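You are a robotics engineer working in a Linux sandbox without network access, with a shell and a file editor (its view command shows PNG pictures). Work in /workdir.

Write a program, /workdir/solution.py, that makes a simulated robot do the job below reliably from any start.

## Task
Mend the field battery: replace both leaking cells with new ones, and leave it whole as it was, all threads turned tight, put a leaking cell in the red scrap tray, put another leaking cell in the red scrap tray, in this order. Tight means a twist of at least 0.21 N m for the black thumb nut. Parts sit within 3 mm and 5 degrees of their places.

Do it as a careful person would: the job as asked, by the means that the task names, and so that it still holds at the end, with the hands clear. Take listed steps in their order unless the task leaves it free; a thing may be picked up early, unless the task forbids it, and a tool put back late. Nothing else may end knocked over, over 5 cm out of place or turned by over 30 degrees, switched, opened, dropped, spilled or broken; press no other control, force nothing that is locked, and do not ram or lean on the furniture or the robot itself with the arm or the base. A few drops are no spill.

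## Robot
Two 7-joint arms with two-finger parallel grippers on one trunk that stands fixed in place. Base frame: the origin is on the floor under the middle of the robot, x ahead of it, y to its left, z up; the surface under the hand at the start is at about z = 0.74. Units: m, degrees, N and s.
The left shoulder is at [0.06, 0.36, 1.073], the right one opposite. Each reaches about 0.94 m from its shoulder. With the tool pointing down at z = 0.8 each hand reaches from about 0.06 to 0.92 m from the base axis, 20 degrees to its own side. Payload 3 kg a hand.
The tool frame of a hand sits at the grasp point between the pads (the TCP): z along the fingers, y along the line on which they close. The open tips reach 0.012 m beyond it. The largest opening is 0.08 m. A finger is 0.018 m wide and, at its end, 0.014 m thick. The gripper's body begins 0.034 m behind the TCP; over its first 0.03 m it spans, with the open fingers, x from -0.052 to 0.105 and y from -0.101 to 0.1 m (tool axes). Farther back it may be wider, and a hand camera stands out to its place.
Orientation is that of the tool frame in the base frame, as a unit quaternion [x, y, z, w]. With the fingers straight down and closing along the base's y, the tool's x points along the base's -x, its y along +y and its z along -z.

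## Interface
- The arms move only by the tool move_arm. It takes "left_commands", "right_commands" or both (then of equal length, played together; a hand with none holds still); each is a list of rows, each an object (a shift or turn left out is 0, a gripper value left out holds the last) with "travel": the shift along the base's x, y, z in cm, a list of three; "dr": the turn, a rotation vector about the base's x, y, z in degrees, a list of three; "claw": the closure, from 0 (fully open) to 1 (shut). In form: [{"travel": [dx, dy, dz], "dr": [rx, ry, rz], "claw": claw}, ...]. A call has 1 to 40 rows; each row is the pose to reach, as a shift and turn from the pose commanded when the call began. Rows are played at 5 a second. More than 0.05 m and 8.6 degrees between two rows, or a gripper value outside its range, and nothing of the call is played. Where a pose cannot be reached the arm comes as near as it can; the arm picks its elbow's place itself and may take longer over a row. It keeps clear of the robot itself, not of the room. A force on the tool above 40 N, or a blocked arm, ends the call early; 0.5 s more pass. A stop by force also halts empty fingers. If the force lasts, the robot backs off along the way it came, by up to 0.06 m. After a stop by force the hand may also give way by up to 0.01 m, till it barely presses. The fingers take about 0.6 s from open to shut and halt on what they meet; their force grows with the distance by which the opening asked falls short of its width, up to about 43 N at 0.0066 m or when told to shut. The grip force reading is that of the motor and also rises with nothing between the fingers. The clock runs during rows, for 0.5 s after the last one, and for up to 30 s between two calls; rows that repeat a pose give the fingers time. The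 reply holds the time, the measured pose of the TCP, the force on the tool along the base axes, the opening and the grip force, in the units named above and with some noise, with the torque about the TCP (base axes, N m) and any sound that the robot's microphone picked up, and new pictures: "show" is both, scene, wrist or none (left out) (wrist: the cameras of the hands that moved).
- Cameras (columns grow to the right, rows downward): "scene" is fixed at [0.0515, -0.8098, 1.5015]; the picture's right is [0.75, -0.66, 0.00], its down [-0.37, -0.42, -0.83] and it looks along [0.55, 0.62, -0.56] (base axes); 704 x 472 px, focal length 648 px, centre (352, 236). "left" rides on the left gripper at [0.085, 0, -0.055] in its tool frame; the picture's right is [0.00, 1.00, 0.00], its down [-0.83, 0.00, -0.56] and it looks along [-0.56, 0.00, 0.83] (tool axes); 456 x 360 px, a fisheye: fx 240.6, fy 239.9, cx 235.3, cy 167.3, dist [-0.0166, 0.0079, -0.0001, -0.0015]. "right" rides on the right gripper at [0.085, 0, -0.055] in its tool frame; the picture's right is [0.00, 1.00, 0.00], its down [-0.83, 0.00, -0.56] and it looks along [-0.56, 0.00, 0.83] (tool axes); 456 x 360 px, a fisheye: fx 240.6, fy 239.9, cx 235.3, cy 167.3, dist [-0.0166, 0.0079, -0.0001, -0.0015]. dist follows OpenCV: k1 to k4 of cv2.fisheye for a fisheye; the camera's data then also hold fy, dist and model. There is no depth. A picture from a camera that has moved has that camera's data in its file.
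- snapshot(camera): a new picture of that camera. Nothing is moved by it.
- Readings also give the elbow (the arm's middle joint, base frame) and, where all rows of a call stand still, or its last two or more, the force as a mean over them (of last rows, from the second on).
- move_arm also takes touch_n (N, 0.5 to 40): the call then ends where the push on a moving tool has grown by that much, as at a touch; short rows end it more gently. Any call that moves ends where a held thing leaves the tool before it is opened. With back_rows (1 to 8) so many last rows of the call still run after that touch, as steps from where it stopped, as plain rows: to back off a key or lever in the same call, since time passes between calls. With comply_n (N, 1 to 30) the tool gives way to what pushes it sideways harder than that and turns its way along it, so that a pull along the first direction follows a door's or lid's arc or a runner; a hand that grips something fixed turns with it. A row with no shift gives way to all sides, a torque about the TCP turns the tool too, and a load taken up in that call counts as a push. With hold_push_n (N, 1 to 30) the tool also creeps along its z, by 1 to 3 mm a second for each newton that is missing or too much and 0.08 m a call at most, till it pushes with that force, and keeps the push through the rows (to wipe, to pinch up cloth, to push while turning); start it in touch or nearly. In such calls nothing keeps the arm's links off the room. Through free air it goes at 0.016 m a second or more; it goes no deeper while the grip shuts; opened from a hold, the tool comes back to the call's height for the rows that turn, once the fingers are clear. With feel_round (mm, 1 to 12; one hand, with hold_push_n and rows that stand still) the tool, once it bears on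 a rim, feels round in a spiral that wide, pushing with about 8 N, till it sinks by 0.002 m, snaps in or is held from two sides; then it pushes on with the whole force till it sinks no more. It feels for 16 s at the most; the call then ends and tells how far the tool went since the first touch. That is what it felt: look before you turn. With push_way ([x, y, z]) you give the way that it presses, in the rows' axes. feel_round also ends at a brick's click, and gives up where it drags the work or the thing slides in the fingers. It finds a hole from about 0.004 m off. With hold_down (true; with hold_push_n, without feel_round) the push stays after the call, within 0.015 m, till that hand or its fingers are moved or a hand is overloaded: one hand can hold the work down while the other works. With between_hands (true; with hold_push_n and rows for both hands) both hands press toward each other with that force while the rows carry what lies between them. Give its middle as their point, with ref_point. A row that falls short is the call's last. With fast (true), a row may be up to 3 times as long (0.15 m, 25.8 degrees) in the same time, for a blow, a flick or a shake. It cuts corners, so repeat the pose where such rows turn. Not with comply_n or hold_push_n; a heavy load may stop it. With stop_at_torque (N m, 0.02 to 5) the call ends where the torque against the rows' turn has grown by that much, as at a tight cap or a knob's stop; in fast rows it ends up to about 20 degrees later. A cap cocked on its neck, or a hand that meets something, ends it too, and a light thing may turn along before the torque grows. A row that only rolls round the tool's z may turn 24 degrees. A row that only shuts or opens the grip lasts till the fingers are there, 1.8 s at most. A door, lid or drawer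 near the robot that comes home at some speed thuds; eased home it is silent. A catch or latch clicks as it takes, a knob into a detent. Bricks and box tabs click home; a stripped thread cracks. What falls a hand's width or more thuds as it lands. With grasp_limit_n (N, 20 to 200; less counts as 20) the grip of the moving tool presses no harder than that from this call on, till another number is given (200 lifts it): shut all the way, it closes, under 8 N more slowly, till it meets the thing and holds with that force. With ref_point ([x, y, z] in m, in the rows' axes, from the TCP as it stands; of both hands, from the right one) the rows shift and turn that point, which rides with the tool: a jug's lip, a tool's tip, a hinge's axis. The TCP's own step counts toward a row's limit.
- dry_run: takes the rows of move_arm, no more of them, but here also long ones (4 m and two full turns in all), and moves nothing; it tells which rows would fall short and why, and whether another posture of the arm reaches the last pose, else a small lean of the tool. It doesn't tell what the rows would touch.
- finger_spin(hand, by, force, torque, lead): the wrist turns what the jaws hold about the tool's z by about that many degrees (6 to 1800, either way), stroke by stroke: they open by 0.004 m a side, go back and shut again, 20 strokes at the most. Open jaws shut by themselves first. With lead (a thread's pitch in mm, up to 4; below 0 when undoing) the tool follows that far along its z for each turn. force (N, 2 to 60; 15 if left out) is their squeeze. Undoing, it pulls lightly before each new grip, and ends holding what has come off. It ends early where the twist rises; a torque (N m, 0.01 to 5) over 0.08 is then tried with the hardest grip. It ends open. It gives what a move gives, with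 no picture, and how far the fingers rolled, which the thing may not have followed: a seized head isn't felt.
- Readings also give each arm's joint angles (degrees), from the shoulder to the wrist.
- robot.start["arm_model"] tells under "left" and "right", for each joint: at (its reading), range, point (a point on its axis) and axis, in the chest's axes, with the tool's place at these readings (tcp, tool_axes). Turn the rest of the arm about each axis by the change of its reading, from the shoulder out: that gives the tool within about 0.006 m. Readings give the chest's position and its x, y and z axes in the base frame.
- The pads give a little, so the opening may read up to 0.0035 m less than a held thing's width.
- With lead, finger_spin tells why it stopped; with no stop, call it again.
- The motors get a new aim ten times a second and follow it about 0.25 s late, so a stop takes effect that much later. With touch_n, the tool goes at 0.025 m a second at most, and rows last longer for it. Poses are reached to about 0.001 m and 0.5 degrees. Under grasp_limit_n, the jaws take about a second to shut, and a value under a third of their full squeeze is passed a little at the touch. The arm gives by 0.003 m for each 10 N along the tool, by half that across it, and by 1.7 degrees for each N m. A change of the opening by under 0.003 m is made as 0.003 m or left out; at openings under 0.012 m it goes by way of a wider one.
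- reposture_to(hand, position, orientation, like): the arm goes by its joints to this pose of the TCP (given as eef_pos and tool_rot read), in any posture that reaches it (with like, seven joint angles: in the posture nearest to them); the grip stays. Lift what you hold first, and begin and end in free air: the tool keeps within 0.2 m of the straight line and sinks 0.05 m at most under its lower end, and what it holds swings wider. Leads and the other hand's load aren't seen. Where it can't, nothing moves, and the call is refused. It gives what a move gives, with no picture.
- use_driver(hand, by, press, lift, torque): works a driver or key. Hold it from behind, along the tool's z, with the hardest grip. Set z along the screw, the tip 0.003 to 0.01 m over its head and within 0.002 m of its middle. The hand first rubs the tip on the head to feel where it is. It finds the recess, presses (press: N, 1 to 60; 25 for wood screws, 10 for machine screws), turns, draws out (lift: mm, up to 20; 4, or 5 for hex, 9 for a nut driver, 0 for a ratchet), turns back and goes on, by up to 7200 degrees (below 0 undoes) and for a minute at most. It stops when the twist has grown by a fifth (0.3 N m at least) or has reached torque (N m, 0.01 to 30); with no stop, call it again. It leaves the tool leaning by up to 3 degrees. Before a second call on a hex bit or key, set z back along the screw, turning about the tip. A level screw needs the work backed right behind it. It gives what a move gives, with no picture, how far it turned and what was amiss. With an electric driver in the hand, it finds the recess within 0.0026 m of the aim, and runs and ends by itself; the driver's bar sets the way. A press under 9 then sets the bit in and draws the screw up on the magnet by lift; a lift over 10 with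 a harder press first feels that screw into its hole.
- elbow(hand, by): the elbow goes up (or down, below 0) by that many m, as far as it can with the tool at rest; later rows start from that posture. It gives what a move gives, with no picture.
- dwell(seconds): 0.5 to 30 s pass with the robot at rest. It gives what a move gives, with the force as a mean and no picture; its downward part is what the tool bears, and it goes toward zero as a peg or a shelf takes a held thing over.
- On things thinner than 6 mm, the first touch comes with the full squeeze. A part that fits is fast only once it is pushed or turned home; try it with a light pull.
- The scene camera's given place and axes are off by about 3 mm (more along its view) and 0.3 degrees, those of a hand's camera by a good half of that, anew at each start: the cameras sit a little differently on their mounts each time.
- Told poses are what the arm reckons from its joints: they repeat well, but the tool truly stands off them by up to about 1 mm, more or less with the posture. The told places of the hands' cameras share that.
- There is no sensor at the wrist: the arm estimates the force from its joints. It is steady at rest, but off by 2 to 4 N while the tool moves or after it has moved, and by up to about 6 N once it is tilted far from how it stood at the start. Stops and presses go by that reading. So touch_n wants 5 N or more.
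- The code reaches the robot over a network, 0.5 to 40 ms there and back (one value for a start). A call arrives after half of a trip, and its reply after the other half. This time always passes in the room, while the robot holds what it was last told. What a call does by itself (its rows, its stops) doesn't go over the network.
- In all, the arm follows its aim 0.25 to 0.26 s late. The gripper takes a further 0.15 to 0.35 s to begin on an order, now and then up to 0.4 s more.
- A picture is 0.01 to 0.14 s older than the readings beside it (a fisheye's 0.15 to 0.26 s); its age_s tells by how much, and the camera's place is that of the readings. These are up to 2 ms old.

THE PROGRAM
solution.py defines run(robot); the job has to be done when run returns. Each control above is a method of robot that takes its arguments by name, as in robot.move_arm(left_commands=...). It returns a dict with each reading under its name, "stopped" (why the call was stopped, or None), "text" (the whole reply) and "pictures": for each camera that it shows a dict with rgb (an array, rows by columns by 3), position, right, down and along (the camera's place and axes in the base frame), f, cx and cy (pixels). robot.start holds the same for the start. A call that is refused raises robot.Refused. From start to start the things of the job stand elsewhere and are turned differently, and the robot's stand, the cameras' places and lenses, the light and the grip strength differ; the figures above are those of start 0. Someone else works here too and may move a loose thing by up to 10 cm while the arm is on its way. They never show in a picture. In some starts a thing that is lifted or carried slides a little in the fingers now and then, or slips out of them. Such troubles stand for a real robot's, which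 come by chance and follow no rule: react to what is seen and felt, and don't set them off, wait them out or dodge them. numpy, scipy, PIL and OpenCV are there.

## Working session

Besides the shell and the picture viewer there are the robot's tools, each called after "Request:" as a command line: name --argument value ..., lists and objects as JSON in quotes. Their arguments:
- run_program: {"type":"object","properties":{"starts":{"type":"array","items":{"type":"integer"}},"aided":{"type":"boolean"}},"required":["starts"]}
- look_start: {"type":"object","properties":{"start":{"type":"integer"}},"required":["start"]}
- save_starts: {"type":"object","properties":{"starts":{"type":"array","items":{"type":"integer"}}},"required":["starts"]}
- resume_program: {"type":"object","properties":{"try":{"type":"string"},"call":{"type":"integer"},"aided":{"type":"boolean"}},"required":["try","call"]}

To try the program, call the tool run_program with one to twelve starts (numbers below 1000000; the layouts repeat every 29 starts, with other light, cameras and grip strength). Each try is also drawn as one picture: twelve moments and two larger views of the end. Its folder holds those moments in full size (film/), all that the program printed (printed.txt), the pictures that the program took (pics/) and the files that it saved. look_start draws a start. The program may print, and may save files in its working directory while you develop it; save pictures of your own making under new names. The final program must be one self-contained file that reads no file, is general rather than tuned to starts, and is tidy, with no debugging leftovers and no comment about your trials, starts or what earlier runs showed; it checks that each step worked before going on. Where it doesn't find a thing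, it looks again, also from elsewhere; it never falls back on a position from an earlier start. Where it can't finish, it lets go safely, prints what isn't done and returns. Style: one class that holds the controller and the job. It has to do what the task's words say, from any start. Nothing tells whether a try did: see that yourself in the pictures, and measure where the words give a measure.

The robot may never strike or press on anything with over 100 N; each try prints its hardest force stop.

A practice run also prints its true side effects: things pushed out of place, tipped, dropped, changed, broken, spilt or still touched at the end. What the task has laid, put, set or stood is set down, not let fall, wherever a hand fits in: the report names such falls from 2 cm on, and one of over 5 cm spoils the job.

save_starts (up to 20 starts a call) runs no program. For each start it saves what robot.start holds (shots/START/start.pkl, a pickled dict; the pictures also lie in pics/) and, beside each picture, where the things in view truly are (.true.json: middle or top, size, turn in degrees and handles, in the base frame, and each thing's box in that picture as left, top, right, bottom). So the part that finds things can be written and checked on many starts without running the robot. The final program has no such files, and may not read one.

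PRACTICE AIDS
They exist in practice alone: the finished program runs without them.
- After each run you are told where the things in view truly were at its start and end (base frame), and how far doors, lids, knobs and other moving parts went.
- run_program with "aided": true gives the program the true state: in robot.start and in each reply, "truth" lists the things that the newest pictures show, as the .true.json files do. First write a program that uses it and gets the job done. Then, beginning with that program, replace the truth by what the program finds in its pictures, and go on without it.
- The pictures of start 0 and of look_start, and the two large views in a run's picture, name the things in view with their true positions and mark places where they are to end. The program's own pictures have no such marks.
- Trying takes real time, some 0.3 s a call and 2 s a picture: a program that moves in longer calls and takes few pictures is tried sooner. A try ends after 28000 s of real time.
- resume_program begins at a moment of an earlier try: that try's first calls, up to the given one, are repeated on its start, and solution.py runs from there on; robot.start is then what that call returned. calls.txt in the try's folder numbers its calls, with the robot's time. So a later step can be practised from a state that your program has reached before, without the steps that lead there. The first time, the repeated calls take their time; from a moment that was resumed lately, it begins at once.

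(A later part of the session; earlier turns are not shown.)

Request:
run_program --starts '[106,107,108,109,110,111,113,114,115,117,118,119]' --aided false

```text
start 106: the program ran to its end; ended at 922 s after 608 calls; force stops 0; side effects: none; picture: runs/062_start106/film.png
truly, at the start (base frame, m): blue dry cell middle [0.585, 0.065, 0.778], turned -90.0 degrees; blue dry cell middle [0.585, 0.019, 0.778], turned -90.0 degrees; blue dry cell middle [0.625, -0.298, 0.77], turned 98.0 degrees; blue dry cell middle [0.477, -0.309, 0.776], turned -72.0 degrees; blue dry cell middle [0.585, -0.119, 0.778], turned -90.0 degrees; blue dry cell middle [0.585, -0.165, 0.778], turned -90.0 degrees; yellow cell link middle [0.585, 0.042, 0.819], turned -90.0 degrees; yellow cell link middle [0.585, -0.05, 0.819], turned -90.0 degrees; yellow cell link middle [0.585, -0.142, 0.819], turned -90.0 degrees; clamp bar middle [0.585, -0.05, 0.82], turned -90.0 degrees; black thumb nut middle [0.585, 0.11, 0.833], turned -90.0 degrees; black thumb nut middle [0.585, -0.21, 0.833], turned -90.0 degrees; leaking cell middle [0.585, -0.027, 0.778], turned -90.0 degrees; leaking cell middle [0.585, -0.073, 0.778], turned -90.0 degrees; cells scrap top [0.55, 0.237, 0.744], turned -106.0 degrees; red scrap tray middle [0.55, 0.237, 0.76], turned -106.0 degrees
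truly, at the end (base frame, m): blue dry cell middle [0.583, 0.066, 0.778], turned -90.0 degrees; blue dry cell middle [0.583, 0.02, 0.778], turned -90.0 degrees; blue dry cell middle [0.583, -0.026, 0.778], turned 99.0 degrees; blue dry cell middle [0.583, -0.072, 0.778], turned -57.0 degrees; blue dry cell middle [0.582, -0.118, 0.778], turned -90.0 degrees; blue dry cell middle [0.582, -0.164, 0.778], turned -90.0 degrees; yellow cell link middle [0.583, 0.043, 0.819], turned -90.0 degrees; yellow cell link middle [0.582, -0.049, 0.819], turned -90.0 degrees; yellow cell link middle [0.582, -0.141, 0.819], turned -91.0 degrees; clamp bar middle [0.582, -0.048, 0.82], turned -90.0 degrees; black thumb nut middle [0.583, 0.111, 0.833], turned 21.0 degrees; black thumb nut middle [0.582, -0.209, 0.833], turned 144.0 degrees; leaking cell middle [0.558, 0.265, 0.774], turned -89.0 degrees; leaking cell middle [0.539, 0.214, 0.774], turned -106.0 degrees; cells scrap top [0.55, 0.237, 0.744], turned -106.0 degrees; spare cell block middle [0.487, -0.34, 0.755], turned -72.0 degrees
A nut is tight at 0.34 N m.
A nut is tight at 0.56 N m.
The battery is mended, both cells are in the tray.

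start 107: the program ran to its end; ended at 982 s after 653 calls; force stops 0; side effects: none; picture: runs/062_start107/film.png
truly, at the start (base frame, m): blue dry cell middle [0.585, 0.165, 0.778], turned -90.0 degrees; blue dry cell middle [0.585, 0.119, 0.778], turned -90.0 degrees; blue dry cell middle [0.627, -0.229, 0.77], turned 12.0 degrees; blue dry cell middle [0.489, -0.145, 0.776], turned -88.0 degrees; blue dry cell middle [0.585, -0.019, 0.778], turned -90.0 degrees; blue dry cell middle [0.585, -0.065, 0.778], turned -90.0 degrees; yellow cell link middle [0.585, 0.142, 0.819], turned -90.0 degrees; yellow cell link middle [0.585, 0.05, 0.819], turned -90.0 degrees; yellow cell link middle [0.585, -0.042, 0.819], turned -90.0 degrees; clamp bar middle [0.585, 0.05, 0.82], turned -90.0 degrees; black thumb nut middle [0.585, 0.21, 0.833], turned -90.0 degrees; black thumb nut middle [0.585, -0.11, 0.833], turned -90.0 degrees; leaking cell middle [0.585, 0.073, 0.778], turned -90.0 degrees; leaking cell middle [0.585, 0.027, 0.778], turned -90.0 degrees; cells scrap top [0.457, 0.35, 0.744], turned -92.0 degrees; spare cell block middle [0.49, -0.176, 0.755], turned -88.0 degrees
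truly, at the end (base frame, m): blue dry cell middle [0.585, 0.164, 0.778], turned -90.0 degrees; blue dry cell middle [0.584, 0.118, 0.778], turned -90.0 degrees; blue dry cell middle [0.584, 0.072, 0.778], turned 11.0 degrees; blue dry cell middle [0.584, 0.026, 0.778], turned -58.0 degrees; blue dry cell middle [0.583, -0.02, 0.778], turned -90.0 degrees; blue dry cell middle [0.583, -0.066, 0.778], turned -90.0 degrees; yellow cell link middle [0.585, 0.141, 0.819], turned -91.0 degrees; yellow cell link middle [0.584, 0.049, 0.819], turned -90.0 degrees; yellow cell link middle [0.583, -0.043, 0.819], turned -91.0 degrees; clamp bar middle [0.584, 0.049, 0.82], turned -90.0 degrees; black thumb nut middle [0.584, 0.209, 0.833], turned 101.0 degrees; black thumb nut middle [0.583, -0.111, 0.833], turned 54.0 degrees; leaking cell middle [0.457, 0.378, 0.774], turned -91.0 degrees; leaking cell middle [0.457, 0.323, 0.774], turned -169.0 degrees; red scrap tray middle [0.457, 0.35, 0.76], turned -92.0 degrees; spare cell block middle [0.49, -0.176, 0.755], turned -88.0 degrees
A nut is tight at 0.60 N m.
A nut is tight at 0.41 N m.
The battery is mended, both cells are in the tray.

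start 108: the program ran to its end; ended at 938 s after 632 calls; force stops 0; side effects: none; picture: runs/062_start108/film.png
truly, at the start (base frame, m): blue dry cell middle [0.585, 0.165, 0.778], turned -90.0 degrees; blue dry cell middle [0.585, 0.119, 0.778], turned -90.0 degrees; blue dry cell middle [0.503, -0.095, 0.77], turned -121.0 degrees; blue dry cell middle [0.682, -0.188, 0.776], turned -81.0 degrees; blue dry cell middle [0.585, -0.019, 0.778], turned -90.0 degrees; blue dry cell middle [0.585, -0.065, 0.778], turned -90.0 degrees; yellow cell link middle [0.585, 0.142, 0.819], turned -90.0 degrees; yellow cell link middle [0.585, 0.05, 0.819], turned -90.0 degrees; yellow cell link middle [0.585, -0.042, 0.819], turned -90.0 degrees; clamp bar middle [0.585, 0.05, 0.82], turned -90.0 degrees; black thumb nut middle [0.585, 0.21, 0.833], turned -90.0 degrees; black thumb nut middle [0.585, -0.11, 0.833], turned -90.0 degrees; leaking cell middle [0.585, 0.073, 0.778], turned -90.0 degrees; leaking cell middle [0.585, 0.027, 0.778], turned -90.0 degrees; cells scrap top [0.493, 0.331, 0.744], turned -79.0 degrees; spare cell block middle [0.687, -0.219, 0.755], turned -81.0 degrees
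truly, at the end (base frame, m): blue dry cell middle [0.584, 0.167, 0.778], turned -90.0 degrees; blue dry cell middle [0.584, 0.121, 0.778], turned -90.0 degrees; blue dry cell middle [0.583, 0.075, 0.778], turned 148.0 degrees; blue dry cell middle [0.583, 0.028, 0.778], turned -50.0 degrees; blue dry cell middle [0.583, -0.017, 0.778], turned -90.0 degrees; blue dry cell middle [0.583, -0.063, 0.778], turned -90.0 degrees; yellow cell link middle [0.585, 0.143, 0.819], turned -91.0 degrees; yellow cell link middle [0.584, 0.052, 0.819], turned -90.0 degrees; yellow cell link middle [0.583, -0.04, 0.819], turned -90.0 degrees; clamp bar middle [0.584, 0.051, 0.82], turned -90.0 degrees; black thumb nut middle [0.584, 0.212, 0.833], turned 98.0 degrees; black thumb nut middle [0.583, -0.108, 0.833], turned 91.0 degrees; leaking cell middle [0.487, 0.359, 0.774], turned -106.0 degrees; leaking cell middle [0.496, 0.3, 0.774], turned -75.0 degrees; cells scrap top [0.493, 0.331, 0.744], turned -79.0 degrees; red scrap tray middle [0.493, 0.331, 0.76], turned -79.0 degrees
A nut is tight at 0.59 N m.
A nut is tight at 0.35 N m.
The battery is mended, both cells are in the tray.

start 109: the program ran to its end; ended at 934 s after 616 calls; force stops 0; side effects: none; picture: runs/062_start109/film.png
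truly, at the start (base frame, m): blue dry cell middle [0.585, 0.115, 0.778], turned -90.0 degrees; blue dry cell middle [0.585, 0.069, 0.778], turned -90.0 degrees; blue dry cell middle [0.49, -0.053, 0.77], turned -28.0 degrees; blue dry cell middle [0.489, -0.288, 0.776], turned -98.0 degrees; blue dry cell middle [0.585, -0.069, 0.778], turned -90.0 degrees; blue dry cell middle [0.585, -0.115, 0.778], turned -90.0 degrees; yellow cell link middle [0.585, 0.092, 0.819], turned -90.0 degrees; yellow cell link middle [0.585, 0.0, 0.819], turned -90.0 degrees; yellow cell link middle [0.585, -0.092, 0.819], turned -90.0 degrees; clamp bar middle [0.585, 0.0, 0.82], turned -90.0 degrees; black thumb nut middle [0.585, 0.16, 0.833], turned -90.0 degrees; black thumb nut middle [0.585, -0.16, 0.833], turned -90.0 degrees; leaking cell middle [0.585, 0.023, 0.778], turned -90.0 degrees; leaking cell middle [0.585, -0.023, 0.778], turned -90.0 degrees; cells scrap top [0.577, 0.327, 0.744], turned -107.0 degrees; red scrap tray middle [0.577, 0.327, 0.76], turned -107.0 degrees
truly, at the end (base frame, m): blue dry cell middle [0.583, 0.115, 0.778], turned -90.0 degrees; blue dry cell middle [0.583, 0.069, 0.778], turned -90.0 degrees; blue dry cell middle [0.583, 0.023, 0.778], turned -89.0 degrees; blue dry cell middle [0.583, -0.023, 0.778], turned -98.0 degrees; blue dry cell middle [0.583, -0.069, 0.778], turned -90.0 degrees; blue dry cell middle [0.583, -0.115, 0.778], turned -90.0 degrees; yellow cell link middle [0.584, 0.092, 0.819], turned -90.0 degrees; yellow cell link middle [0.584, 0.0, 0.819], turned -90.0 degrees; yellow cell link middle [0.583, -0.091, 0.819], turned -90.0 degrees; clamp bar middle [0.583, 0.001, 0.82], turned -90.0 degrees; black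 thumb nut middle [0.583, 0.16, 0.833], turned 113.0 degrees; black thumb nut middle [0.583, -0.16, 0.833], turned 56.0 degrees; leaking cell middle [0.584, 0.354, 0.774], turned -89.0 degrees; leaking cell middle [0.567, 0.303, 0.774], turned -60.0 degrees; cells scrap top [0.577, 0.327, 0.744], turned -107.0 degrees; spare cell block middle [0.484, -0.32, 0.755], turned -98.0 degrees
A nut is tight at 0.47 N m.
A nut is tight at 0.45 N m.
The battery is mended, both cells are in the tray.

start 110: the program ran to its end; ended at 991 s after 630 calls; force stops 0; side effects: none; picture: runs/062_start110/film.png
truly, at the start (base frame, m): blue dry cell middle [0.635, 0.165, 0.778], turned -90.0 degrees; blue dry cell middle [0.635, 0.119, 0.778], turned -90.0 degrees; blue dry cell middle [0.424, -0.24, 0.77], turned -52.0 degrees; blue dry cell middle [0.713, -0.212, 0.776], turned -120.0 degrees; blue dry cell middle [0.635, -0.019, 0.778], turned -90.0 degrees; blue dry cell middle [0.635, -0.065, 0.778], turned -90.0 degrees; yellow cell link middle [0.635, 0.142, 0.819], turned -90.0 degrees; yellow cell link middle [0.635, 0.05, 0.819], turned -90.0 degrees; yellow cell link middle [0.635, -0.042, 0.819], turned -90.0 degrees; clamp bar middle [0.635, 0.05, 0.82], turned -90.0 degrees; black thumb nut middle [0.635, 0.21, 0.833], turned -90.0 degrees; black thumb nut middle [0.635, -0.11, 0.833], turned -90.0 degrees; leaking cell middle [0.635, 0.073, 0.778], turned -90.0 degrees; leaking cell middle [0.635, 0.027, 0.778], turned -90.0 degrees; cells scrap top [0.622, 0.373, 0.744], turned -118.0 degrees; cell holder middle [0.635, 0.05, 0.789], turned -90.0 degrees
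truly, at the end (base frame, m): blue dry cell middle [0.632, 0.166, 0.778], turned -90.0 degrees; blue dry cell middle [0.632, 0.12, 0.778], turned -90.0 degrees; blue dry cell middle [0.632, 0.074, 0.778], turned -82.0 degrees; blue dry cell middle [0.632, 0.028, 0.778], turned -89.0 degrees; blue dry cell middle [0.632, -0.018, 0.778], turned -90.0 degrees; blue dry cell middle [0.632, -0.064, 0.778], turned -90.0 degrees; yellow cell link middle [0.633, 0.143, 0.819], turned -90.0 degrees; yellow cell link middle [0.633, 0.051, 0.819], turned -90.0 degrees; yellow cell link middle [0.632, -0.041, 0.819], turned -90.0 degrees; clamp bar middle [0.632, 0.051, 0.82], turned -90.0 degrees; black thumb nut middle [0.632, 0.211, 0.833], turned 102.0 degrees; black thumb nut middle [0.631, -0.109, 0.833], turned 26.0 degrees; leaking cell middle [0.634, 0.4, 0.774], turned -90.0 degrees; leaking cell middle [0.613, 0.349, 0.774], turned -45.0 degrees; cells scrap top [0.622, 0.373, 0.744], turned -118.0 degrees; red scrap tray middle [0.622, 0.373, 0.76], turned -118.0 degrees
A nut is tight at 0.58 N m.
A nut is tight at 0.64 N m.
The battery is mended, both cells are in the tray.

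start 111: the program ran to its end; ended at 951 s after 615 calls; force stops 0; side effects: none; picture: runs/062_start111/film.png
truly, at the start (base frame, m): blue dry cell middle [0.685, 0.115, 0.778], turned -90.0 degrees; blue dry cell middle [0.685, 0.069, 0.778], turned -90.0 degrees; blue dry cell middle [0.811, -0.284, 0.77], turned -133.0 degrees; blue dry cell middle [0.643, -0.266, 0.776], turned -79.0 degrees; blue dry cell middle [0.685, -0.069, 0.778], turned -90.0 degrees; blue dry cell middle [0.685, -0.115, 0.778], turned -90.0 degrees; yellow cell link middle [0.685, 0.092, 0.819], turned -90.0 degrees; yellow cell link middle [0.685, 0.0, 0.819], turned -90.0 degrees; yellow cell link middle [0.685, -0.092, 0.819], turned -90.0 degrees; clamp bar middle [0.685, 0.0, 0.82], turned -90.0 degrees; black thumb nut middle [0.685, 0.16, 0.833], turned -90.0 degrees; black thumb nut middle [0.685, -0.16, 0.833], turned -90.0 degrees; leaking cell middle [0.685, 0.023, 0.778], turned -90.0 degrees; leaking cell middle [0.685, -0.023, 0.778], turned -90.0 degrees; cells scrap top [0.693, 0.302, 0.744], turned -54.0 degrees; spare cell block middle [0.649, -0.297, 0.755], turned -79.0 degrees
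truly, at the end (base frame, m): blue dry cell middle [0.683, 0.114, 0.778], turned -90.0 degrees; blue dry cell middle [0.683, 0.069, 0.778], turned -90.0 degrees; blue dry cell middle [0.683, 0.022, 0.778], turned -178.0 degrees; blue dry cell middle [0.683, -0.024, 0.778], turned -79.0 degrees; blue dry cell middle [0.683, -0.069, 0.778], turned -90.0 degrees; blue dry cell middle [0.683, -0.115, 0.778], turned -90.0 degrees; yellow cell link middle [0.683, 0.091, 0.819], turned -90.0 degrees; yellow cell link middle [0.682, -0.001, 0.819], turned -90.0 degrees; yellow cell link middle [0.682, -0.092, 0.819], turned -90.0 degrees; clamp bar middle [0.682, 0.0, 0.82], turned -90.0 degrees; black thumb nut middle [0.683, 0.16, 0.833], turned -160.0 degrees; black thumb nut middle [0.683, -0.16, 0.833], turned 128.0 degrees; leaking cell middle [0.676, 0.325, 0.774], turned -90.0 degrees; leaking cell middle [0.708, 0.28, 0.774], turned -74.0 degrees; cells scrap top [0.694, 0.302, 0.744], turned -54.0 degrees; spare cell block middle [0.649, -0.297, 0.755], turned -79.0 degrees
A nut is tight at 0.47 N m.
A nut is tight at 0.46 N m.
The battery is mended, both cells are in the tray.

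start 113: the program ran to its end; ended at 1147 s after 761 calls; force stops 0; side effects: none; picture: runs/062_start113/film.png
truly, at the start (base frame, m): blue dry cell middle [0.685, 0.115, 0.778], turned -90.0 degrees; blue dry cell middle [0.685, 0.069, 0.778], turned -90.0 degrees; blue dry cell middle [0.81, -0.266, 0.77], turned 178.0 degrees; blue dry cell middle [0.676, -0.262, 0.776], turned -106.0 degrees; blue dry cell middle [0.685, -0.069, 0.778], turned -90.0 degrees; blue dry cell middle [0.685, -0.115, 0.778], turned -90.0 degrees; yellow cell link middle [0.685, 0.092, 0.819], turned -90.0 degrees; yellow cell link middle [0.685, 0.0, 0.819], turned -90.0 degrees; yellow cell link middle [0.685, -0.092, 0.819], turned -90.0 degrees; clamp bar middle [0.685, 0.0, 0.82], turned -90.0 degrees; black thumb nut middle [0.685, 0.16, 0.833], turned -90.0 degrees; black thumb nut middle [0.685, -0.16, 0.833], turned -90.0 degrees; leaking cell middle [0.685, 0.023, 0.778], turned -90.0 degrees; leaking cell middle [0.685, -0.023, 0.778], turned -90.0 degrees; cells scrap top [0.644, 0.278, 0.744], turned -62.0 degrees; red scrap tray middle [0.644, 0.278, 0.76], turned -62.0 degrees
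truly, at the end (base frame, m): blue dry cell middle [0.683, 0.115, 0.778], turned -90.0 degrees; blue dry cell middle [0.683, 0.069, 0.778], turned -91.0 degrees; blue dry cell middle [0.683, 0.023, 0.778], turned 179.0 degrees; blue dry cell middle [0.682, -0.023, 0.778], turned -77.0 degrees; blue dry cell middle [0.682, -0.069, 0.778], turned -90.0 degrees; blue dry cell middle [0.682, -0.115, 0.778], turned -90.0 degrees; yellow cell link middle [0.683, 0.092, 0.819], turned -91.0 degrees; yellow cell link middle [0.683, 0.0, 0.819], turned -91.0 degrees; yellow cell link middle [0.681, -0.091, 0.819], turned -90.0 degrees; clamp bar middle [0.682, 0.001, 0.82], turned -90.0 degrees; black thumb nut middle [0.684, 0.16, 0.833], turned 4.0 degrees; black thumb nut middle [0.682, -0.16, 0.833], turned 117.0 degrees; leaking cell middle [0.632, 0.302, 0.774], turned -75.0 degrees; leaking cell middle [0.655, 0.256, 0.774], turned 168.0 degrees; cells scrap top [0.644, 0.278, 0.744], turned -62.0 degrees; red scrap tray middle [0.644, 0.278, 0.76], turned -62.0 degrees
Trouble: the link slipped out of the fingers.
A nut is tight at 0.40 N m.
A nut is tight at 0.44 N m.
Trouble: the leaking cell slipped out of the fingers.
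Trouble: the leaking cell slipped out of the fingers.
The battery is mended, both cells are in the tray.

start 114: the program ran to its end; ended at 918 s after 605 calls; force stops 0; side effects: none; picture: runs/062_start114/film.png
truly, at the start (base frame, m): blue dry cell middle [0.635, 0.065, 0.778], turned -90.0 degrees; blue dry cell middle [0.635, 0.019, 0.778], turned -90.0 degrees; blue dry cell middle [0.642, -0.316, 0.77], turned 115.0 degrees; blue dry cell middle [0.511, -0.214, 0.776], turned -59.0 degrees; blue dry cell middle [0.635, -0.119, 0.778], turned -90.0 degrees; blue dry cell middle [0.635, -0.165, 0.778], turned -90.0 degrees; yellow cell link middle [0.635, 0.042, 0.819], turned -90.0 degrees; yellow cell link middle [0.635, -0.05, 0.819], turned -90.0 degrees; yellow cell link middle [0.635, -0.142, 0.819], turned -90.0 degrees; clamp bar middle [0.635, -0.05, 0.82], turned -90.0 degrees; black thumb nut middle [0.635, 0.11, 0.833], turned -90.0 degrees; black thumb nut middle [0.635, -0.21, 0.833], turned -90.0 degrees; leaking cell middle [0.635, -0.027, 0.778], turned -90.0 degrees; leaking cell middle [0.635, -0.073, 0.778], turned -90.0 degrees; cells scrap top [0.643, 0.234, 0.744], turned -70.0 degrees; spare cell block middle [0.528, -0.241, 0.755], turned -59.0 degrees
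truly, at the end (base frame, m): blue dry cell middle [0.634, 0.065, 0.778], turned -90.0 degrees; blue dry cell middle [0.634, 0.019, 0.778], turned -90.0 degrees; blue dry cell middle [0.634, -0.027, 0.778], turned 56.0 degrees; blue dry cell middle [0.634, -0.073, 0.778], turned -89.0 degrees; blue dry cell middle [0.633, -0.119, 0.778], turned -90.0 degrees; blue dry cell middle [0.633, -0.165, 0.778], turned -90.0 degrees; yellow cell link middle [0.634, 0.042, 0.819], turned -91.0 degrees; yellow cell link middle [0.634, -0.05, 0.819], turned -90.0 degrees; yellow cell link middle [0.633, -0.142, 0.819], turned -90.0 degrees; clamp bar middle [0.633, -0.049, 0.82], turned -90.0 degrees; black thumb nut middle [0.634, 0.11, 0.833], turned 26.0 degrees; black thumb nut middle [0.634, -0.21, 0.833], turned -34.0 degrees; leaking cell middle [0.632, 0.261, 0.774], turned -91.0 degrees; leaking cell middle [0.652, 0.212, 0.774], turned -60.0 degrees; cells scrap top [0.643, 0.234, 0.744], turned -70.0 degrees; spare cell block middle [0.527, -0.241, 0.755], turned -59.0 degrees
A nut is tight at 0.53 N m.
A nut is tight at 0.47 N m.
The battery is mended, both cells are in the tray.

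start 115: the program ran to its end; ended at 1186 s after 798 calls; force stops 0; side effects: none; picture: runs/062_start115/film.png
truly, at the start (base frame, m): blue dry cell middle [0.585, 0.115, 0.778], turned -90.0 degrees; blue dry cell middle [0.585, 0.069, 0.778], turned -90.0 degrees; blue dry cell middle [0.681, -0.099, 0.77], turned 31.0 degrees; blue dry cell middle [0.662, -0.266, 0.776], turned -107.0 degrees; blue dry cell middle [0.585, -0.069, 0.778], turned -90.0 degrees; blue dry cell middle [0.585, -0.115, 0.778], turned -90.0 degrees; yellow cell link middle [0.585, 0.092, 0.819], turned -90.0 degrees; yellow cell link middle [0.585, 0.0, 0.819], turned -90.0 degrees; yellow cell link middle [0.585, -0.092, 0.819], turned -90.0 degrees; clamp bar middle [0.585, 0.0, 0.82], turned -90.0 degrees; black thumb nut middle [0.585, 0.16, 0.833], turned -90.0 degrees; black thumb nut middle [0.585, -0.16, 0.833], turned -90.0 degrees; leaking cell middle [0.585, 0.023, 0.778], turned -90.0 degrees; leaking cell middle [0.585, -0.023, 0.778], turned -90.0 degrees; cells scrap top [0.52, 0.294, 0.744], turned -103.0 degrees; leaflet middle [0.832, -0.096, 0.873], turned -88.0 degrees
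truly, at the end (base frame, m): blue dry cell middle [0.586, 0.116, 0.778], turned -91.0 degrees; blue dry cell middle [0.586, 0.07, 0.778], turned -91.0 degrees; blue dry cell middle [0.586, 0.024, 0.778], turned 140.0 degrees; blue dry cell middle [0.585, -0.022, 0.778], turned -107.0 degrees; blue dry cell middle [0.585, -0.068, 0.778], turned -90.0 degrees; blue dry cell middle [0.584, -0.114, 0.778], turned -90.0 degrees; yellow cell link middle [0.587, 0.093, 0.819], turned -91.0 degrees; yellow cell link middle [0.586, 0.001, 0.819], turned -91.0 degrees; yellow cell link middle [0.585, -0.091, 0.819], turned -91.0 degrees; clamp bar middle [0.586, 0.001, 0.82], turned -90.0 degrees; black thumb nut middle [0.587, 0.161, 0.833], turned 99.0 degrees; black thumb nut middle [0.584, -0.159, 0.833], turned 39.0 degrees; leaking cell middle [0.526, 0.323, 0.774], turned -89.0 degrees; leaking cell middle [0.513, 0.27, 0.774], turned 64.0 degrees; cells scrap top [0.52, 0.294, 0.744], turned -103.0 degrees; red scrap tray middle [0.52, 0.294, 0.76], turned -103.0 degrees
A nut is tight at 0.38 N m.
A nut is tight at 0.45 N m.
Trouble: the leaking cell slipped out of the fingers.
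Trouble: the leaking cell does not come to rest where it should.
Trouble: the leaking cell slipped out of the fingers.
The battery is mended, both cells are in the tray.

start 117: the program ran to its end; ended at 944 s after 621 calls; force stops 0; side effects: none; picture: runs/062_start117/film.png
truly, at the start (base frame, m): blue dry cell middle [0.585, 0.115, 0.778], turned -90.0 degrees; blue dry cell middle [0.585, 0.069, 0.778], turned -90.0 degrees; blue dry cell middle [0.591, -0.35, 0.77], turned -65.0 degrees; blue dry cell middle [0.511, -0.297, 0.776], turned -99.0 degrees; blue dry cell middle [0.585, -0.069, 0.778], turned -90.0 degrees; blue dry cell middle [0.585, -0.115, 0.778], turned -90.0 degrees; yellow cell link middle [0.585, 0.092, 0.819], turned -90.0 degrees; yellow cell link middle [0.585, 0.0, 0.819], turned -90.0 degrees; yellow cell link middle [0.585, -0.092, 0.819], turned -90.0 degrees; clamp bar middle [0.585, 0.0, 0.82], turned -90.0 degrees; black thumb nut middle [0.585, 0.16, 0.833], turned -90.0 degrees; black thumb nut middle [0.585, -0.16, 0.833], turned -90.0 degrees; leaking cell middle [0.585, 0.023, 0.778], turned -90.0 degrees; leaking cell middle [0.585, -0.023, 0.778], turned -90.0 degrees; cells scrap top [0.5, 0.282, 0.744], turned -123.0 degrees; red scrap tray middle [0.5, 0.282, 0.76], turned -123.0 degrees
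truly, at the end (base frame, m): blue dry cell middle [0.585, 0.116, 0.778], turned -90.0 degrees; blue dry cell middle [0.585, 0.07, 0.778], turned -90.0 degrees; blue dry cell middle [0.585, 0.024, 0.778], turned -66.0 degrees; blue dry cell middle [0.585, -0.022, 0.778], turned -85.0 degrees; blue dry cell middle [0.584, -0.068, 0.778], turned -90.0 degrees; blue dry cell middle [0.584, -0.114, 0.778], turned -90.0 degrees; yellow cell link middle [0.585, 0.093, 0.819], turned -90.0 degrees; yellow cell link middle [0.585, 0.001, 0.819], turned -90.0 degrees; yellow cell link middle [0.585, -0.091, 0.819], turned -90.0 degrees; clamp bar middle [0.585, 0.002, 0.82], turned -90.0 degrees; black thumb nut middle [0.585, 0.161, 0.833], turned 106.0 degrees; black thumb nut middle [0.584, -0.159, 0.833], turned 44.0 degrees; leaking cell middle [0.516, 0.307, 0.774], turned -90.0 degrees; leaking cell middle [0.486, 0.26, 0.774], turned -44.0 degrees; cells scrap top [0.5, 0.282, 0.744], turned -123.0 degrees; spare cell block middle [0.506, -0.329, 0.755], turned -99.0 degrees
A nut is tight at 0.40 N m.
A nut is tight at 0.37 N m.
The battery is mended, both cells are in the tray.

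start 118: the program ran to its end; ended at 1548 s after 1051 calls; force stops 0; side effects: none; picture: runs/062_start118/film.png
truly, at the start (base frame, m): blue dry cell middle [0.635, 0.115, 0.778], turned -90.0 degrees; blue dry cell middle [0.635, 0.069, 0.778], turned -90.0 degrees; blue dry cell middle [0.701, -0.274, 0.77], turned -118.0 degrees; blue dry cell middle [0.589, -0.272, 0.776], turned -103.0 degrees; blue dry cell middle [0.635, -0.069, 0.778], turned -90.0 degrees; blue dry cell middle [0.635, -0.115, 0.778], turned -90.0 degrees; yellow cell link middle [0.635, 0.092, 0.819], turned -90.0 degrees; yellow cell link middle [0.635, 0.0, 0.819], turned -90.0 degrees; yellow cell link middle [0.635, -0.092, 0.819], turned -90.0 degrees; clamp bar middle [0.635, 0.0, 0.82], turned -90.0 degrees; black thumb nut middle [0.635, 0.16, 0.833], turned -90.0 degrees; black thumb nut middle [0.635, -0.16, 0.833], turned -90.0 degrees; leaking cell middle [0.635, 0.023, 0.778], turned -90.0 degrees; leaking cell middle [0.635, -0.023, 0.778], turned -90.0 degrees; cells scrap top [0.662, 0.292, 0.744], turned -126.0 degrees; spare cell block middle [0.582, -0.303, 0.755], turned -103.0 degrees
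truly, at the end (base frame, m): blue dry cell middle [0.636, 0.116, 0.778], turned -90.0 degrees; blue dry cell middle [0.636, 0.07, 0.778], turned -90.0 degrees; blue dry cell middle [0.636, 0.024, 0.778], turned -163.0 degrees; blue dry cell middle [0.636, -0.022, 0.778], turned -103.0 degrees; blue dry cell middle [0.636, -0.068, 0.778], turned -90.0 degrees; blue dry cell middle [0.636, -0.114, 0.778], turned -90.0 degrees; yellow cell link middle [0.636, 0.093, 0.819], turned -90.0 degrees; yellow cell link middle [0.636, 0.001, 0.819], turned -90.0 degrees; yellow cell link middle [0.635, -0.091, 0.819], turned -91.0 degrees; clamp bar middle [0.635, 0.001, 0.82], turned -90.0 degrees; black thumb nut middle [0.636, 0.161, 0.833], turned 16.0 degrees; black thumb nut middle [0.636, -0.159, 0.833], turned 121.0 degrees; leaking cell middle [0.706, 0.296, 0.761], turned -133.0 degrees; leaking cell middle [0.646, 0.267, 0.774], turned -114.0 degrees; cells scrap top [0.676, 0.295, 0.744], turned -137.0 degrees; spare cell block middle [0.582, -0.303, 0.755], turned -103.0 degrees
A nut is tight at 0.47 N m.
A nut is tight at 0.47 N m.
Trouble: the leaking cell slipped out of the fingers.
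Trouble: the leaking cell is not where it was.
Trouble: the leaking cell is nowhere to be seen.
Trouble: the leaking cell is nowhere to be seen.
Trouble: the leaking cell is nowhere to be seen.
Trouble: the leaking cell is nowhere to be seen.
Trouble: the leaking cell is nowhere to be seen.
Trouble: the leaking cell is nowhere to be seen.
Trouble: the leaking cell is nowhere to be seen.
Trouble: the leaking cell is nowhere to be seen.
Trouble: the leaking cell is nowhere to be seen.
Giving up: the leaking cell could not be put in place.
Not done: put another leaking cell in the tray.

start 119: the program ran to its end; ended at 944 s after 615 calls; force stops 0; side effects: none; picture: runs/062_start119/film.png
truly, at the start (base frame, m): blue dry cell middle [0.635, 0.115, 0.778], turned -90.0 degrees; blue dry cell middle [0.635, 0.069, 0.778], turned -90.0 degrees; blue dry cell middle [0.733, -0.036, 0.77], turned -55.0 degrees; blue dry cell middle [0.48, -0.173, 0.776], turned -59.0 degrees; blue dry cell middle [0.635, -0.069, 0.778], turned -90.0 degrees; blue dry cell middle [0.635, -0.115, 0.778], turned -90.0 degrees; yellow cell link middle [0.635, 0.092, 0.819], turned -90.0 degrees; yellow cell link middle [0.635, 0.0, 0.819], turned -90.0 degrees; yellow cell link middle [0.635, -0.092, 0.819], turned -90.0 degrees; clamp bar middle [0.635, 0.0, 0.82], turned -90.0 degrees; black thumb nut middle [0.635, 0.16, 0.833], turned -90.0 degrees; black thumb nut middle [0.635, -0.16, 0.833], turned -90.0 degrees; leaking cell middle [0.635, 0.023, 0.778], turned -90.0 degrees; leaking cell middle [0.635, -0.023, 0.778], turned -90.0 degrees; cells scrap top [0.508, 0.181, 0.744], turned -116.0 degrees; red scrap tray middle [0.508, 0.181, 0.76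], turned -116.0 degrees
truly, at the end (base frame, m): blue dry cell middle [0.635, 0.116, 0.778], turned -90.0 degrees; blue dry cell middle [0.635, 0.07, 0.778], turned -90.0 degrees; blue dry cell middle [0.635, 0.024, 0.778], turned -146.0 degrees; blue dry cell middle [0.635, -0.022, 0.778], turned -88.0 degrees; blue dry cell middle [0.635, -0.068, 0.778], turned -90.0 degrees; blue dry cell middle [0.635, -0.114, 0.778], turned -90.0 degrees; yellow cell link middle [0.635, 0.093, 0.819], turned -90.0 degrees; yellow cell link middle [0.635, 0.001, 0.819], turned -90.0 degrees; yellow cell link middle [0.636, -0.091, 0.819], turned -90.0 degrees; clamp bar middle [0.635, 0.002, 0.82], turned -90.0 degrees; black thumb nut middle [0.634, 0.161, 0.833], turned 123.0 degrees; black thumb nut middle [0.635, -0.159, 0.833], turned 62.0 degrees; leaking cell middle [0.52, 0.205, 0.774], turned -90.0 degrees; leaking cell middle [0.498, 0.157, 0.774], turned -74.0 degrees; cells scrap top [0.508, 0.181, 0.744], turned -116.0 degrees; spare cell block middle [0.496, -0.2, 0.755], turned -59.0 degrees
A nut is tight at 0.30 N m.
A nut is tight at 0.59 N m.
The battery is mended, both cells are in the tray.
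```

```bash
cd /workdir && cmp solution.py solution_058.py && ls runs/062_start118 | head -20 && ls runs/062_start118/pics | wc -l && cat runs/062_start118/printed.txt | tail -20 && sed -n '560,680p' runs/062_start118/calls.txt | cut -c1-170
```

```text
calls.txt
film
film.png
pics
printed.txt
solution.py
516
A nut is tight at 0.47 N m.
A nut is tight at 0.47 N m.
Trouble: the leaking cell slipped out of the fingers.
Trouble: the leaking cell is not where it was.
Trouble: the leaking cell is nowhere to be seen.
Trouble: the leaking cell is nowhere to be seen.
Trouble: the leaking cell is nowhere to be seen.
Trouble: the leaking cell is nowhere to be seen.
Trouble: the leaking cell is nowhere to be seen.
Trouble: the leaking cell is nowhere to be seen.
Trouble: the leaking cell is nowhere to be seen.
Trouble: the leaking cell is nowhere to be seen.
Trouble: the leaking cell is nowhere to be seen.
Giving up: the leaking cell could not be put in place.
Not done: put another leaking cell in the tray.
560 877.7 s move_arm
561 878.6 s move_arm
562 878.6 s snapshot
563 880.0 s move_arm
564 882.9 s move_arm
565 883.0 s dry_run
566 885.4 s move_arm
567 886.5 s move_arm
568 886.5 s snapshot
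569 887.5 s move_arm
570 890.2 s move_arm
571 890.2 s snapshot
572 892.0 s move_arm
573 893.7 s move_arm
574 893.7 s snapshot
575 895.5 s move_arm
576 896.8 s move_arm
577 899.5 s move_arm
578 899.5 s snapshot
579 899.8 s dry_run
580 902.1 s move_arm
581 903.8 s move_arm
582 907.3 s move_arm
583 909.5 s move_arm
584 910.6 s move_arm
585 911.5 s move_arm
586 911.5 s snapshot
587 912.7 s move_arm
588 912.8 s dry_run
589 914.9 s move_arm
590 916.1 s move_arm
591 916.1 s snapshot
592 917.1 s move_arm
593 919.8 s move_arm
594 919.8 s snapshot
595 921.6 s move_arm
596 923.2 s move_arm
597 923.2 s snapshot
598 925.0 s move_arm
599 926.3 s move_arm
600 927.4 s move_arm
601 928.6 s move_arm
602 928.6 s dry_run
603 932.1 s move_arm
604 932.1 s snapshot
605 932.1 s dry_run
606 935.2 s move_arm
607 935.3 s snapshot
608 935.3 s dry_run
609 938.4 s move_arm
610 938.4 s snapshot
611 938.5 s dry_run
612 941.6 s move_arm
613 941.6 s snapshot
614 942.3 s move_arm
615 945.5 s move_arm
616 945.5 s snapshot
617 947.0 s move_arm
618 947.0 s snapshot
619 949.6 s move_arm
620 950.7 s move_arm
621 953.2 s move_arm
622 953.2 s snapshot
623 954.7 s move_arm
624 954.7 s snapshot
625 960.2 s move_arm
626 960.5 s dry_run
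627 962.5 s move_arm
628 963.6 s move_arm
629 963.6 s snapshot
630 964.8 s move_arm
631 968.9 s move_arm
632 968.9 s snapshot
633 970.9 s move_arm
634 972.5 s move_arm
635 972.5 s snapshot
636 974.3 s move_arm
637 975.6 s move_arm
638 975.7 s dry_run
639 976.6 s move_arm
640 980.2 s move_arm
641 980.2 s snapshot
642 985.7 s move_arm
643 987.6 s move_arm
644 988.8 s move_arm
645 989.7 s move_arm
646 989.7 s snapshot
647 991.1 s move_arm
648 991.2 s dry_run
649 993.3 s move_arm
650 994.5 s move_arm
651 994.5 s snapshot
652 995.5 s move_arm
653 996.6 s move_arm
654 996.6 s dry_run
655 1001.2 s move_arm
656 1001.2 s snapshot
657 1001.2 s dry_run
658 1004.3 s move_arm
659 1004.3 s snapshot
660 1004.4 s dry_run
661 1007.5 s move_arm
662 1007.5 s snapshot
663 1007.5 s dry_run
664 1010.7 s move_arm
665 1010.7 s snapshot
666 1011.4 s move_arm
667 1016.7 s move_arm
668 1016.8 s snapshot
669 1018.3 s move_arm
670 1018.3 s snapshot
671 1020.9 s move_arm
672 1021.6 s move_arm
673 1023.9 s move_arm
674 1023.9 s snapshot
675 1025.5 s move_arm
676 1025.5 s snapshot
677 1031.9 s move_arm
678 1034.5 s move_arm
679 1034.5 s snapshot
680 1037.2 s move_arm
```

View /workdir/runs/062_start118/film.png

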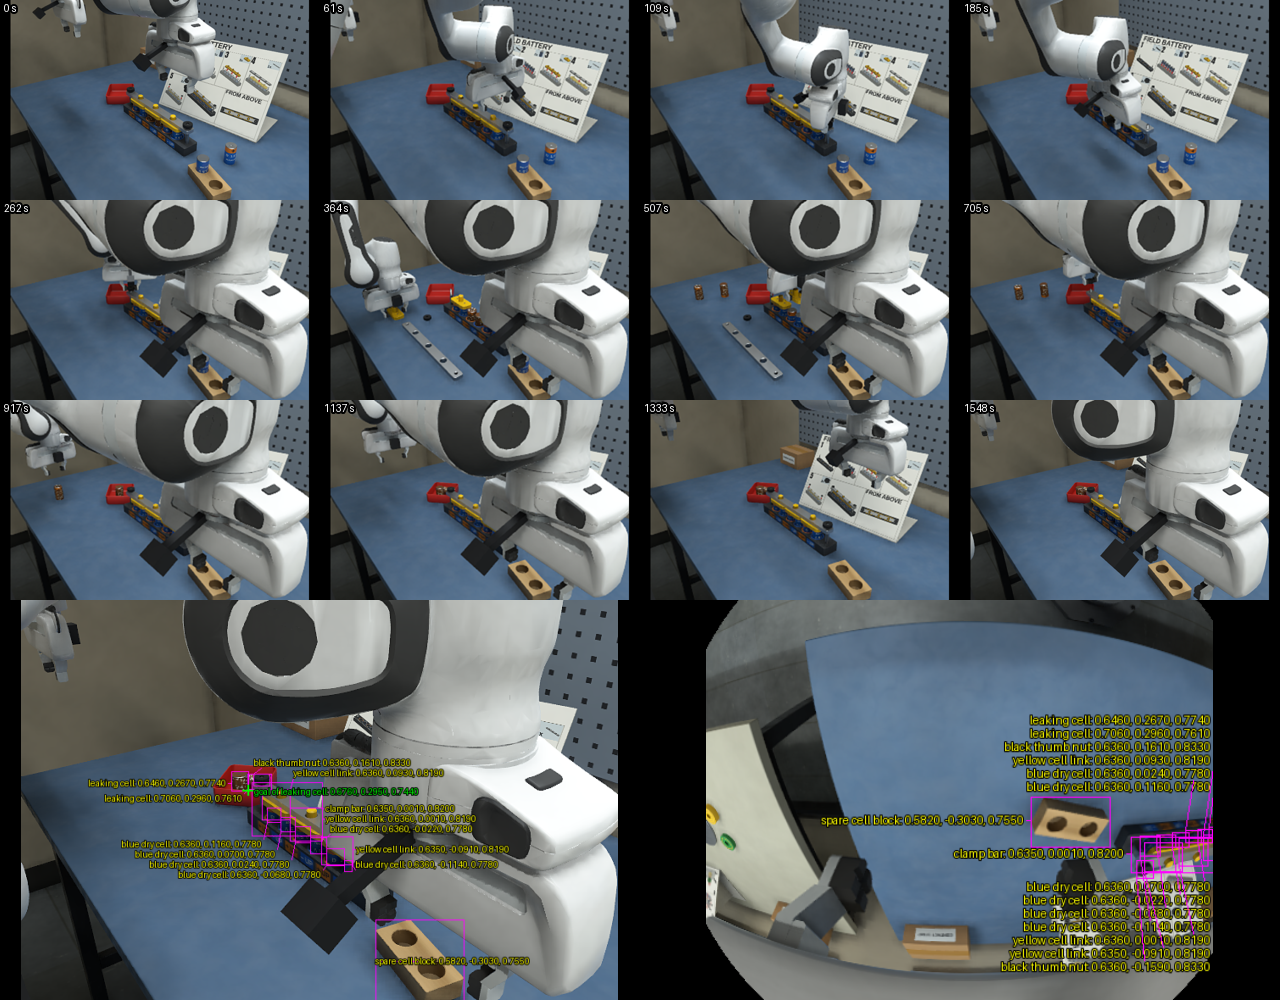

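```bash
cd /workdir && cat mont2.py; ls runs/062_start118/pics | grep png | sed -n '150,215p' | tr '\n' ' '; sed -n '520,560p' runs/062_start118/calls.txt | tr '\n' ';'; cat build.sh; cat src/z_dev.py | head -60
```

```text
import glob,cv2,json,sys,numpy as np
# python3 mont2.py RUN cols scale idx...
d='/workdir/runs/'+sys.argv[1]; ims=[]; c=int(sys.argv[2]); z=float(sys.argv[3])
F=sorted([f for f in glob.glob(d+'/pics/*.png') if not f.split('/')[-1].startswith('000')],key=lambda f:int(f.split('/')[-1].split('_')[0]))
for k in sys.argv[4:]:
    im=cv2.resize(cv2.imread(F[int(k)]),None,fx=z,fy=z,interpolation=cv2.INTER_AREA if z<1 else cv2.INTER_CUBIC); cv2.putText(im,k,(3,14),0,.5,(0,255,255),1); ims.append(im)
while len(ims)%c: ims.append(ims[0]*0)
cv2.imwrite('/workdir/v/a.png',np.vstack([np.hstack(ims[i:i+c]) for i in range(0,len(ims),c)]))
685_left.png 691_left.png 696_left.png 701_left.png 706_left.png 709_left.png 712_left.png 715_left.png 718_left.png 720_left.png 725_right.png 727_right.png 730_right.png 732_right.png 734_right.png 736_right.png 740_left.png 742_left.png 744_left.png 746_left.png 751_left.png 754_left.png 757_left.png 760_left.png 764_left.png 766_left.png 770_right.png 772_right.png 775_right.png 777_right.png 779_right.png 781_right.png 785_left.png 787_left.png 789_left.png 791_left.png 796_left.png 799_left.png 803_left.png 806_left.png 809_left.png 811_left.png 815_right.png 817_right.png 820_right.png 822_right.png 824_right.png 826_right.png 830_left.png 832_left.png 834_left.png 836_left.png 841_left.png 844_left.png 847_left.png 851_left.png 854_left.png 856_left.png 860_right.png 862_right.png 865_right.png 867_right.png 869_right.png 871_right.png 875_left.png 877_left.png 520 834.8 s move_arm;521 835.5 s move_arm;522 836.2 s move_arm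;523 836.9 s move_arm;524 837.7 s move_arm;525 839.2 s move_arm;526 840.1 s move_arm;527 840.1 s snapshot;528 843.8 s move_arm;529 844.0 s dry_run;530 847.9 s move_arm;531 849.8 s move_arm;532 849.8 s snapshot;533 851.0 s move_arm;534 853.0 s move_arm;535 853.0 s snapshot;536 855.1 s move_arm;537 856.7 s move_arm;538 857.7 s move_arm;539 859.3 s move_arm;540 860.0 s move_arm;541 860.7 s move_arm;542 861.5 s move_arm;543 862.2 s move_arm;544 862.9 s move_arm;545 863.6 s move_arm;546 864.3 s move_arm;547 865.0 s move_arm;548 866.2 s move_arm;549 868.3 s move_arm;550 869.2 s move_arm;551 870.3 s move_arm;552 871.0 s move_arm;553 871.9 s move_arm;554 872.6 s move_arm;555 873.3 s move_arm;556 874.0 s move_arm;557 874.8 s move_arm;558 875.5 s move_arm;559 876.2 s move_arm;560 877.7 s move_arm;#!/bin/bash
cd /workdir; cat src/[a-y]*.py > solution.py
if [ "$1" = dev ]; then cat src/z_dev.py $2 >> solution.py; fi
python3 -m py_compile solution.py && wc -l solution.py


# ---- development logging (not part of the final program) ----
import pickle, copy, traceback, time


class Dev(BatteryMender):
    NAMES = {"new cell": "blue dry cell", "leaking cell": "leaking cell", "nut": "black thumb nut", "link": "yellow cell link",
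             "bar": "clamp bar", "tray": "red scrap tray", "holder": "clamp bar"}

    def __init__(self, robot):
        super().__init__(robot)
        self.log = open("log.txt", "w"); self.n = 0; self.truth = None; self.shots = []; self.quiet = 0
        dev = self

        class Spy:
            Refused = robot.Refused
            start = robot.start

            def __getattr__(s, name):
                def call(**kw):
                    r = getattr(robot, name)(**kw)
                    dev.n += 1
                    if name == "snapshot":
                        dev.truth = r.get("truth")
                    elif name == "dry_run":
                        if "short" in r["text"]: dev.say("  dry " + r["text"][:150])
                    else:
                        extra = [x for x in r["text"].split("\n") if not x.startswith(("t:", "left_", "right_", "chest", "left joints", "right joints", "stops so far"))]
                        h = dev.hand
                        opt = {k: v for k, v in kw.items() if not k.endswith("commands") and k != "hand"}
                        rows = kw.get(h + "_commands", [{}])
                        ang = np.round(Rotation.from_matrix(Rotation.from_quat(r[h + "_tool_rot"]).as_matrix() @ TOOL_DOWN).as_euler("ZYX", degrees=True), 1).tolist()
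                        dev.say(f"  {name[:4]} {h[0]} t{r['t']} {len(rows)}r {np.round(rows[-1].get('travel', []), 2).tolist()} {rows[-1].get('claw', '')} {opt or ''} -> {r[h + '_eef_pos']} {ang} F{r[h + '_wrist_force']} T{r[h + '_ft_torque'][2]} w{r[h + '_grip_width']} j7 {r[h + '_joint angles'][6]} {extra or ''}")
                    return r
                return call
        self.robot = Spy()

    def say(self, text):
        self.log.write(f"{self.n} {text}\n"); self.log.flush()

    def err(self, t):
        T = [x for x in self.truth or [] if x["name"] == self.NAMES[t.kind] and "centre" in x]
        if not T or t.kind == "holder": return ""
        c = t.pos + t.rot[:, 2] * (.0115 if t.kind == "link" else 0)
        x = min(T, key=lambda x: np.linalg.norm(x["centre"] - c))
        return f"err {np.round((c - x['centre']) * 1000, 1).tolist()} tilt {x['tilt']}"

    def look(self):
        v = super().look()
        self.shots.append(dict(n=self.n, hand=self.hand, pose=self.pose(), width=self.width(), things=copy.deepcopy(self.things), truth=self.truth,
                               battery=[self.things.index(t) for t in self.battery if t in self.things], held=self.things.index(self.held) if self.held in self.things else None,
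                               mount=copy.deepcopy(self.mount), hue=dict(self.bench_hue), position=v.told["position"], t=self.state["t"]))
        self.say(f"  look #{len(self.shots) - 1}")
        return v

    def proof(self, views, group, slack, axes=LEVEL):
        was = group[0].pos
        p = super().proof(views, group, slack, axes)
        if not self.quiet:
```

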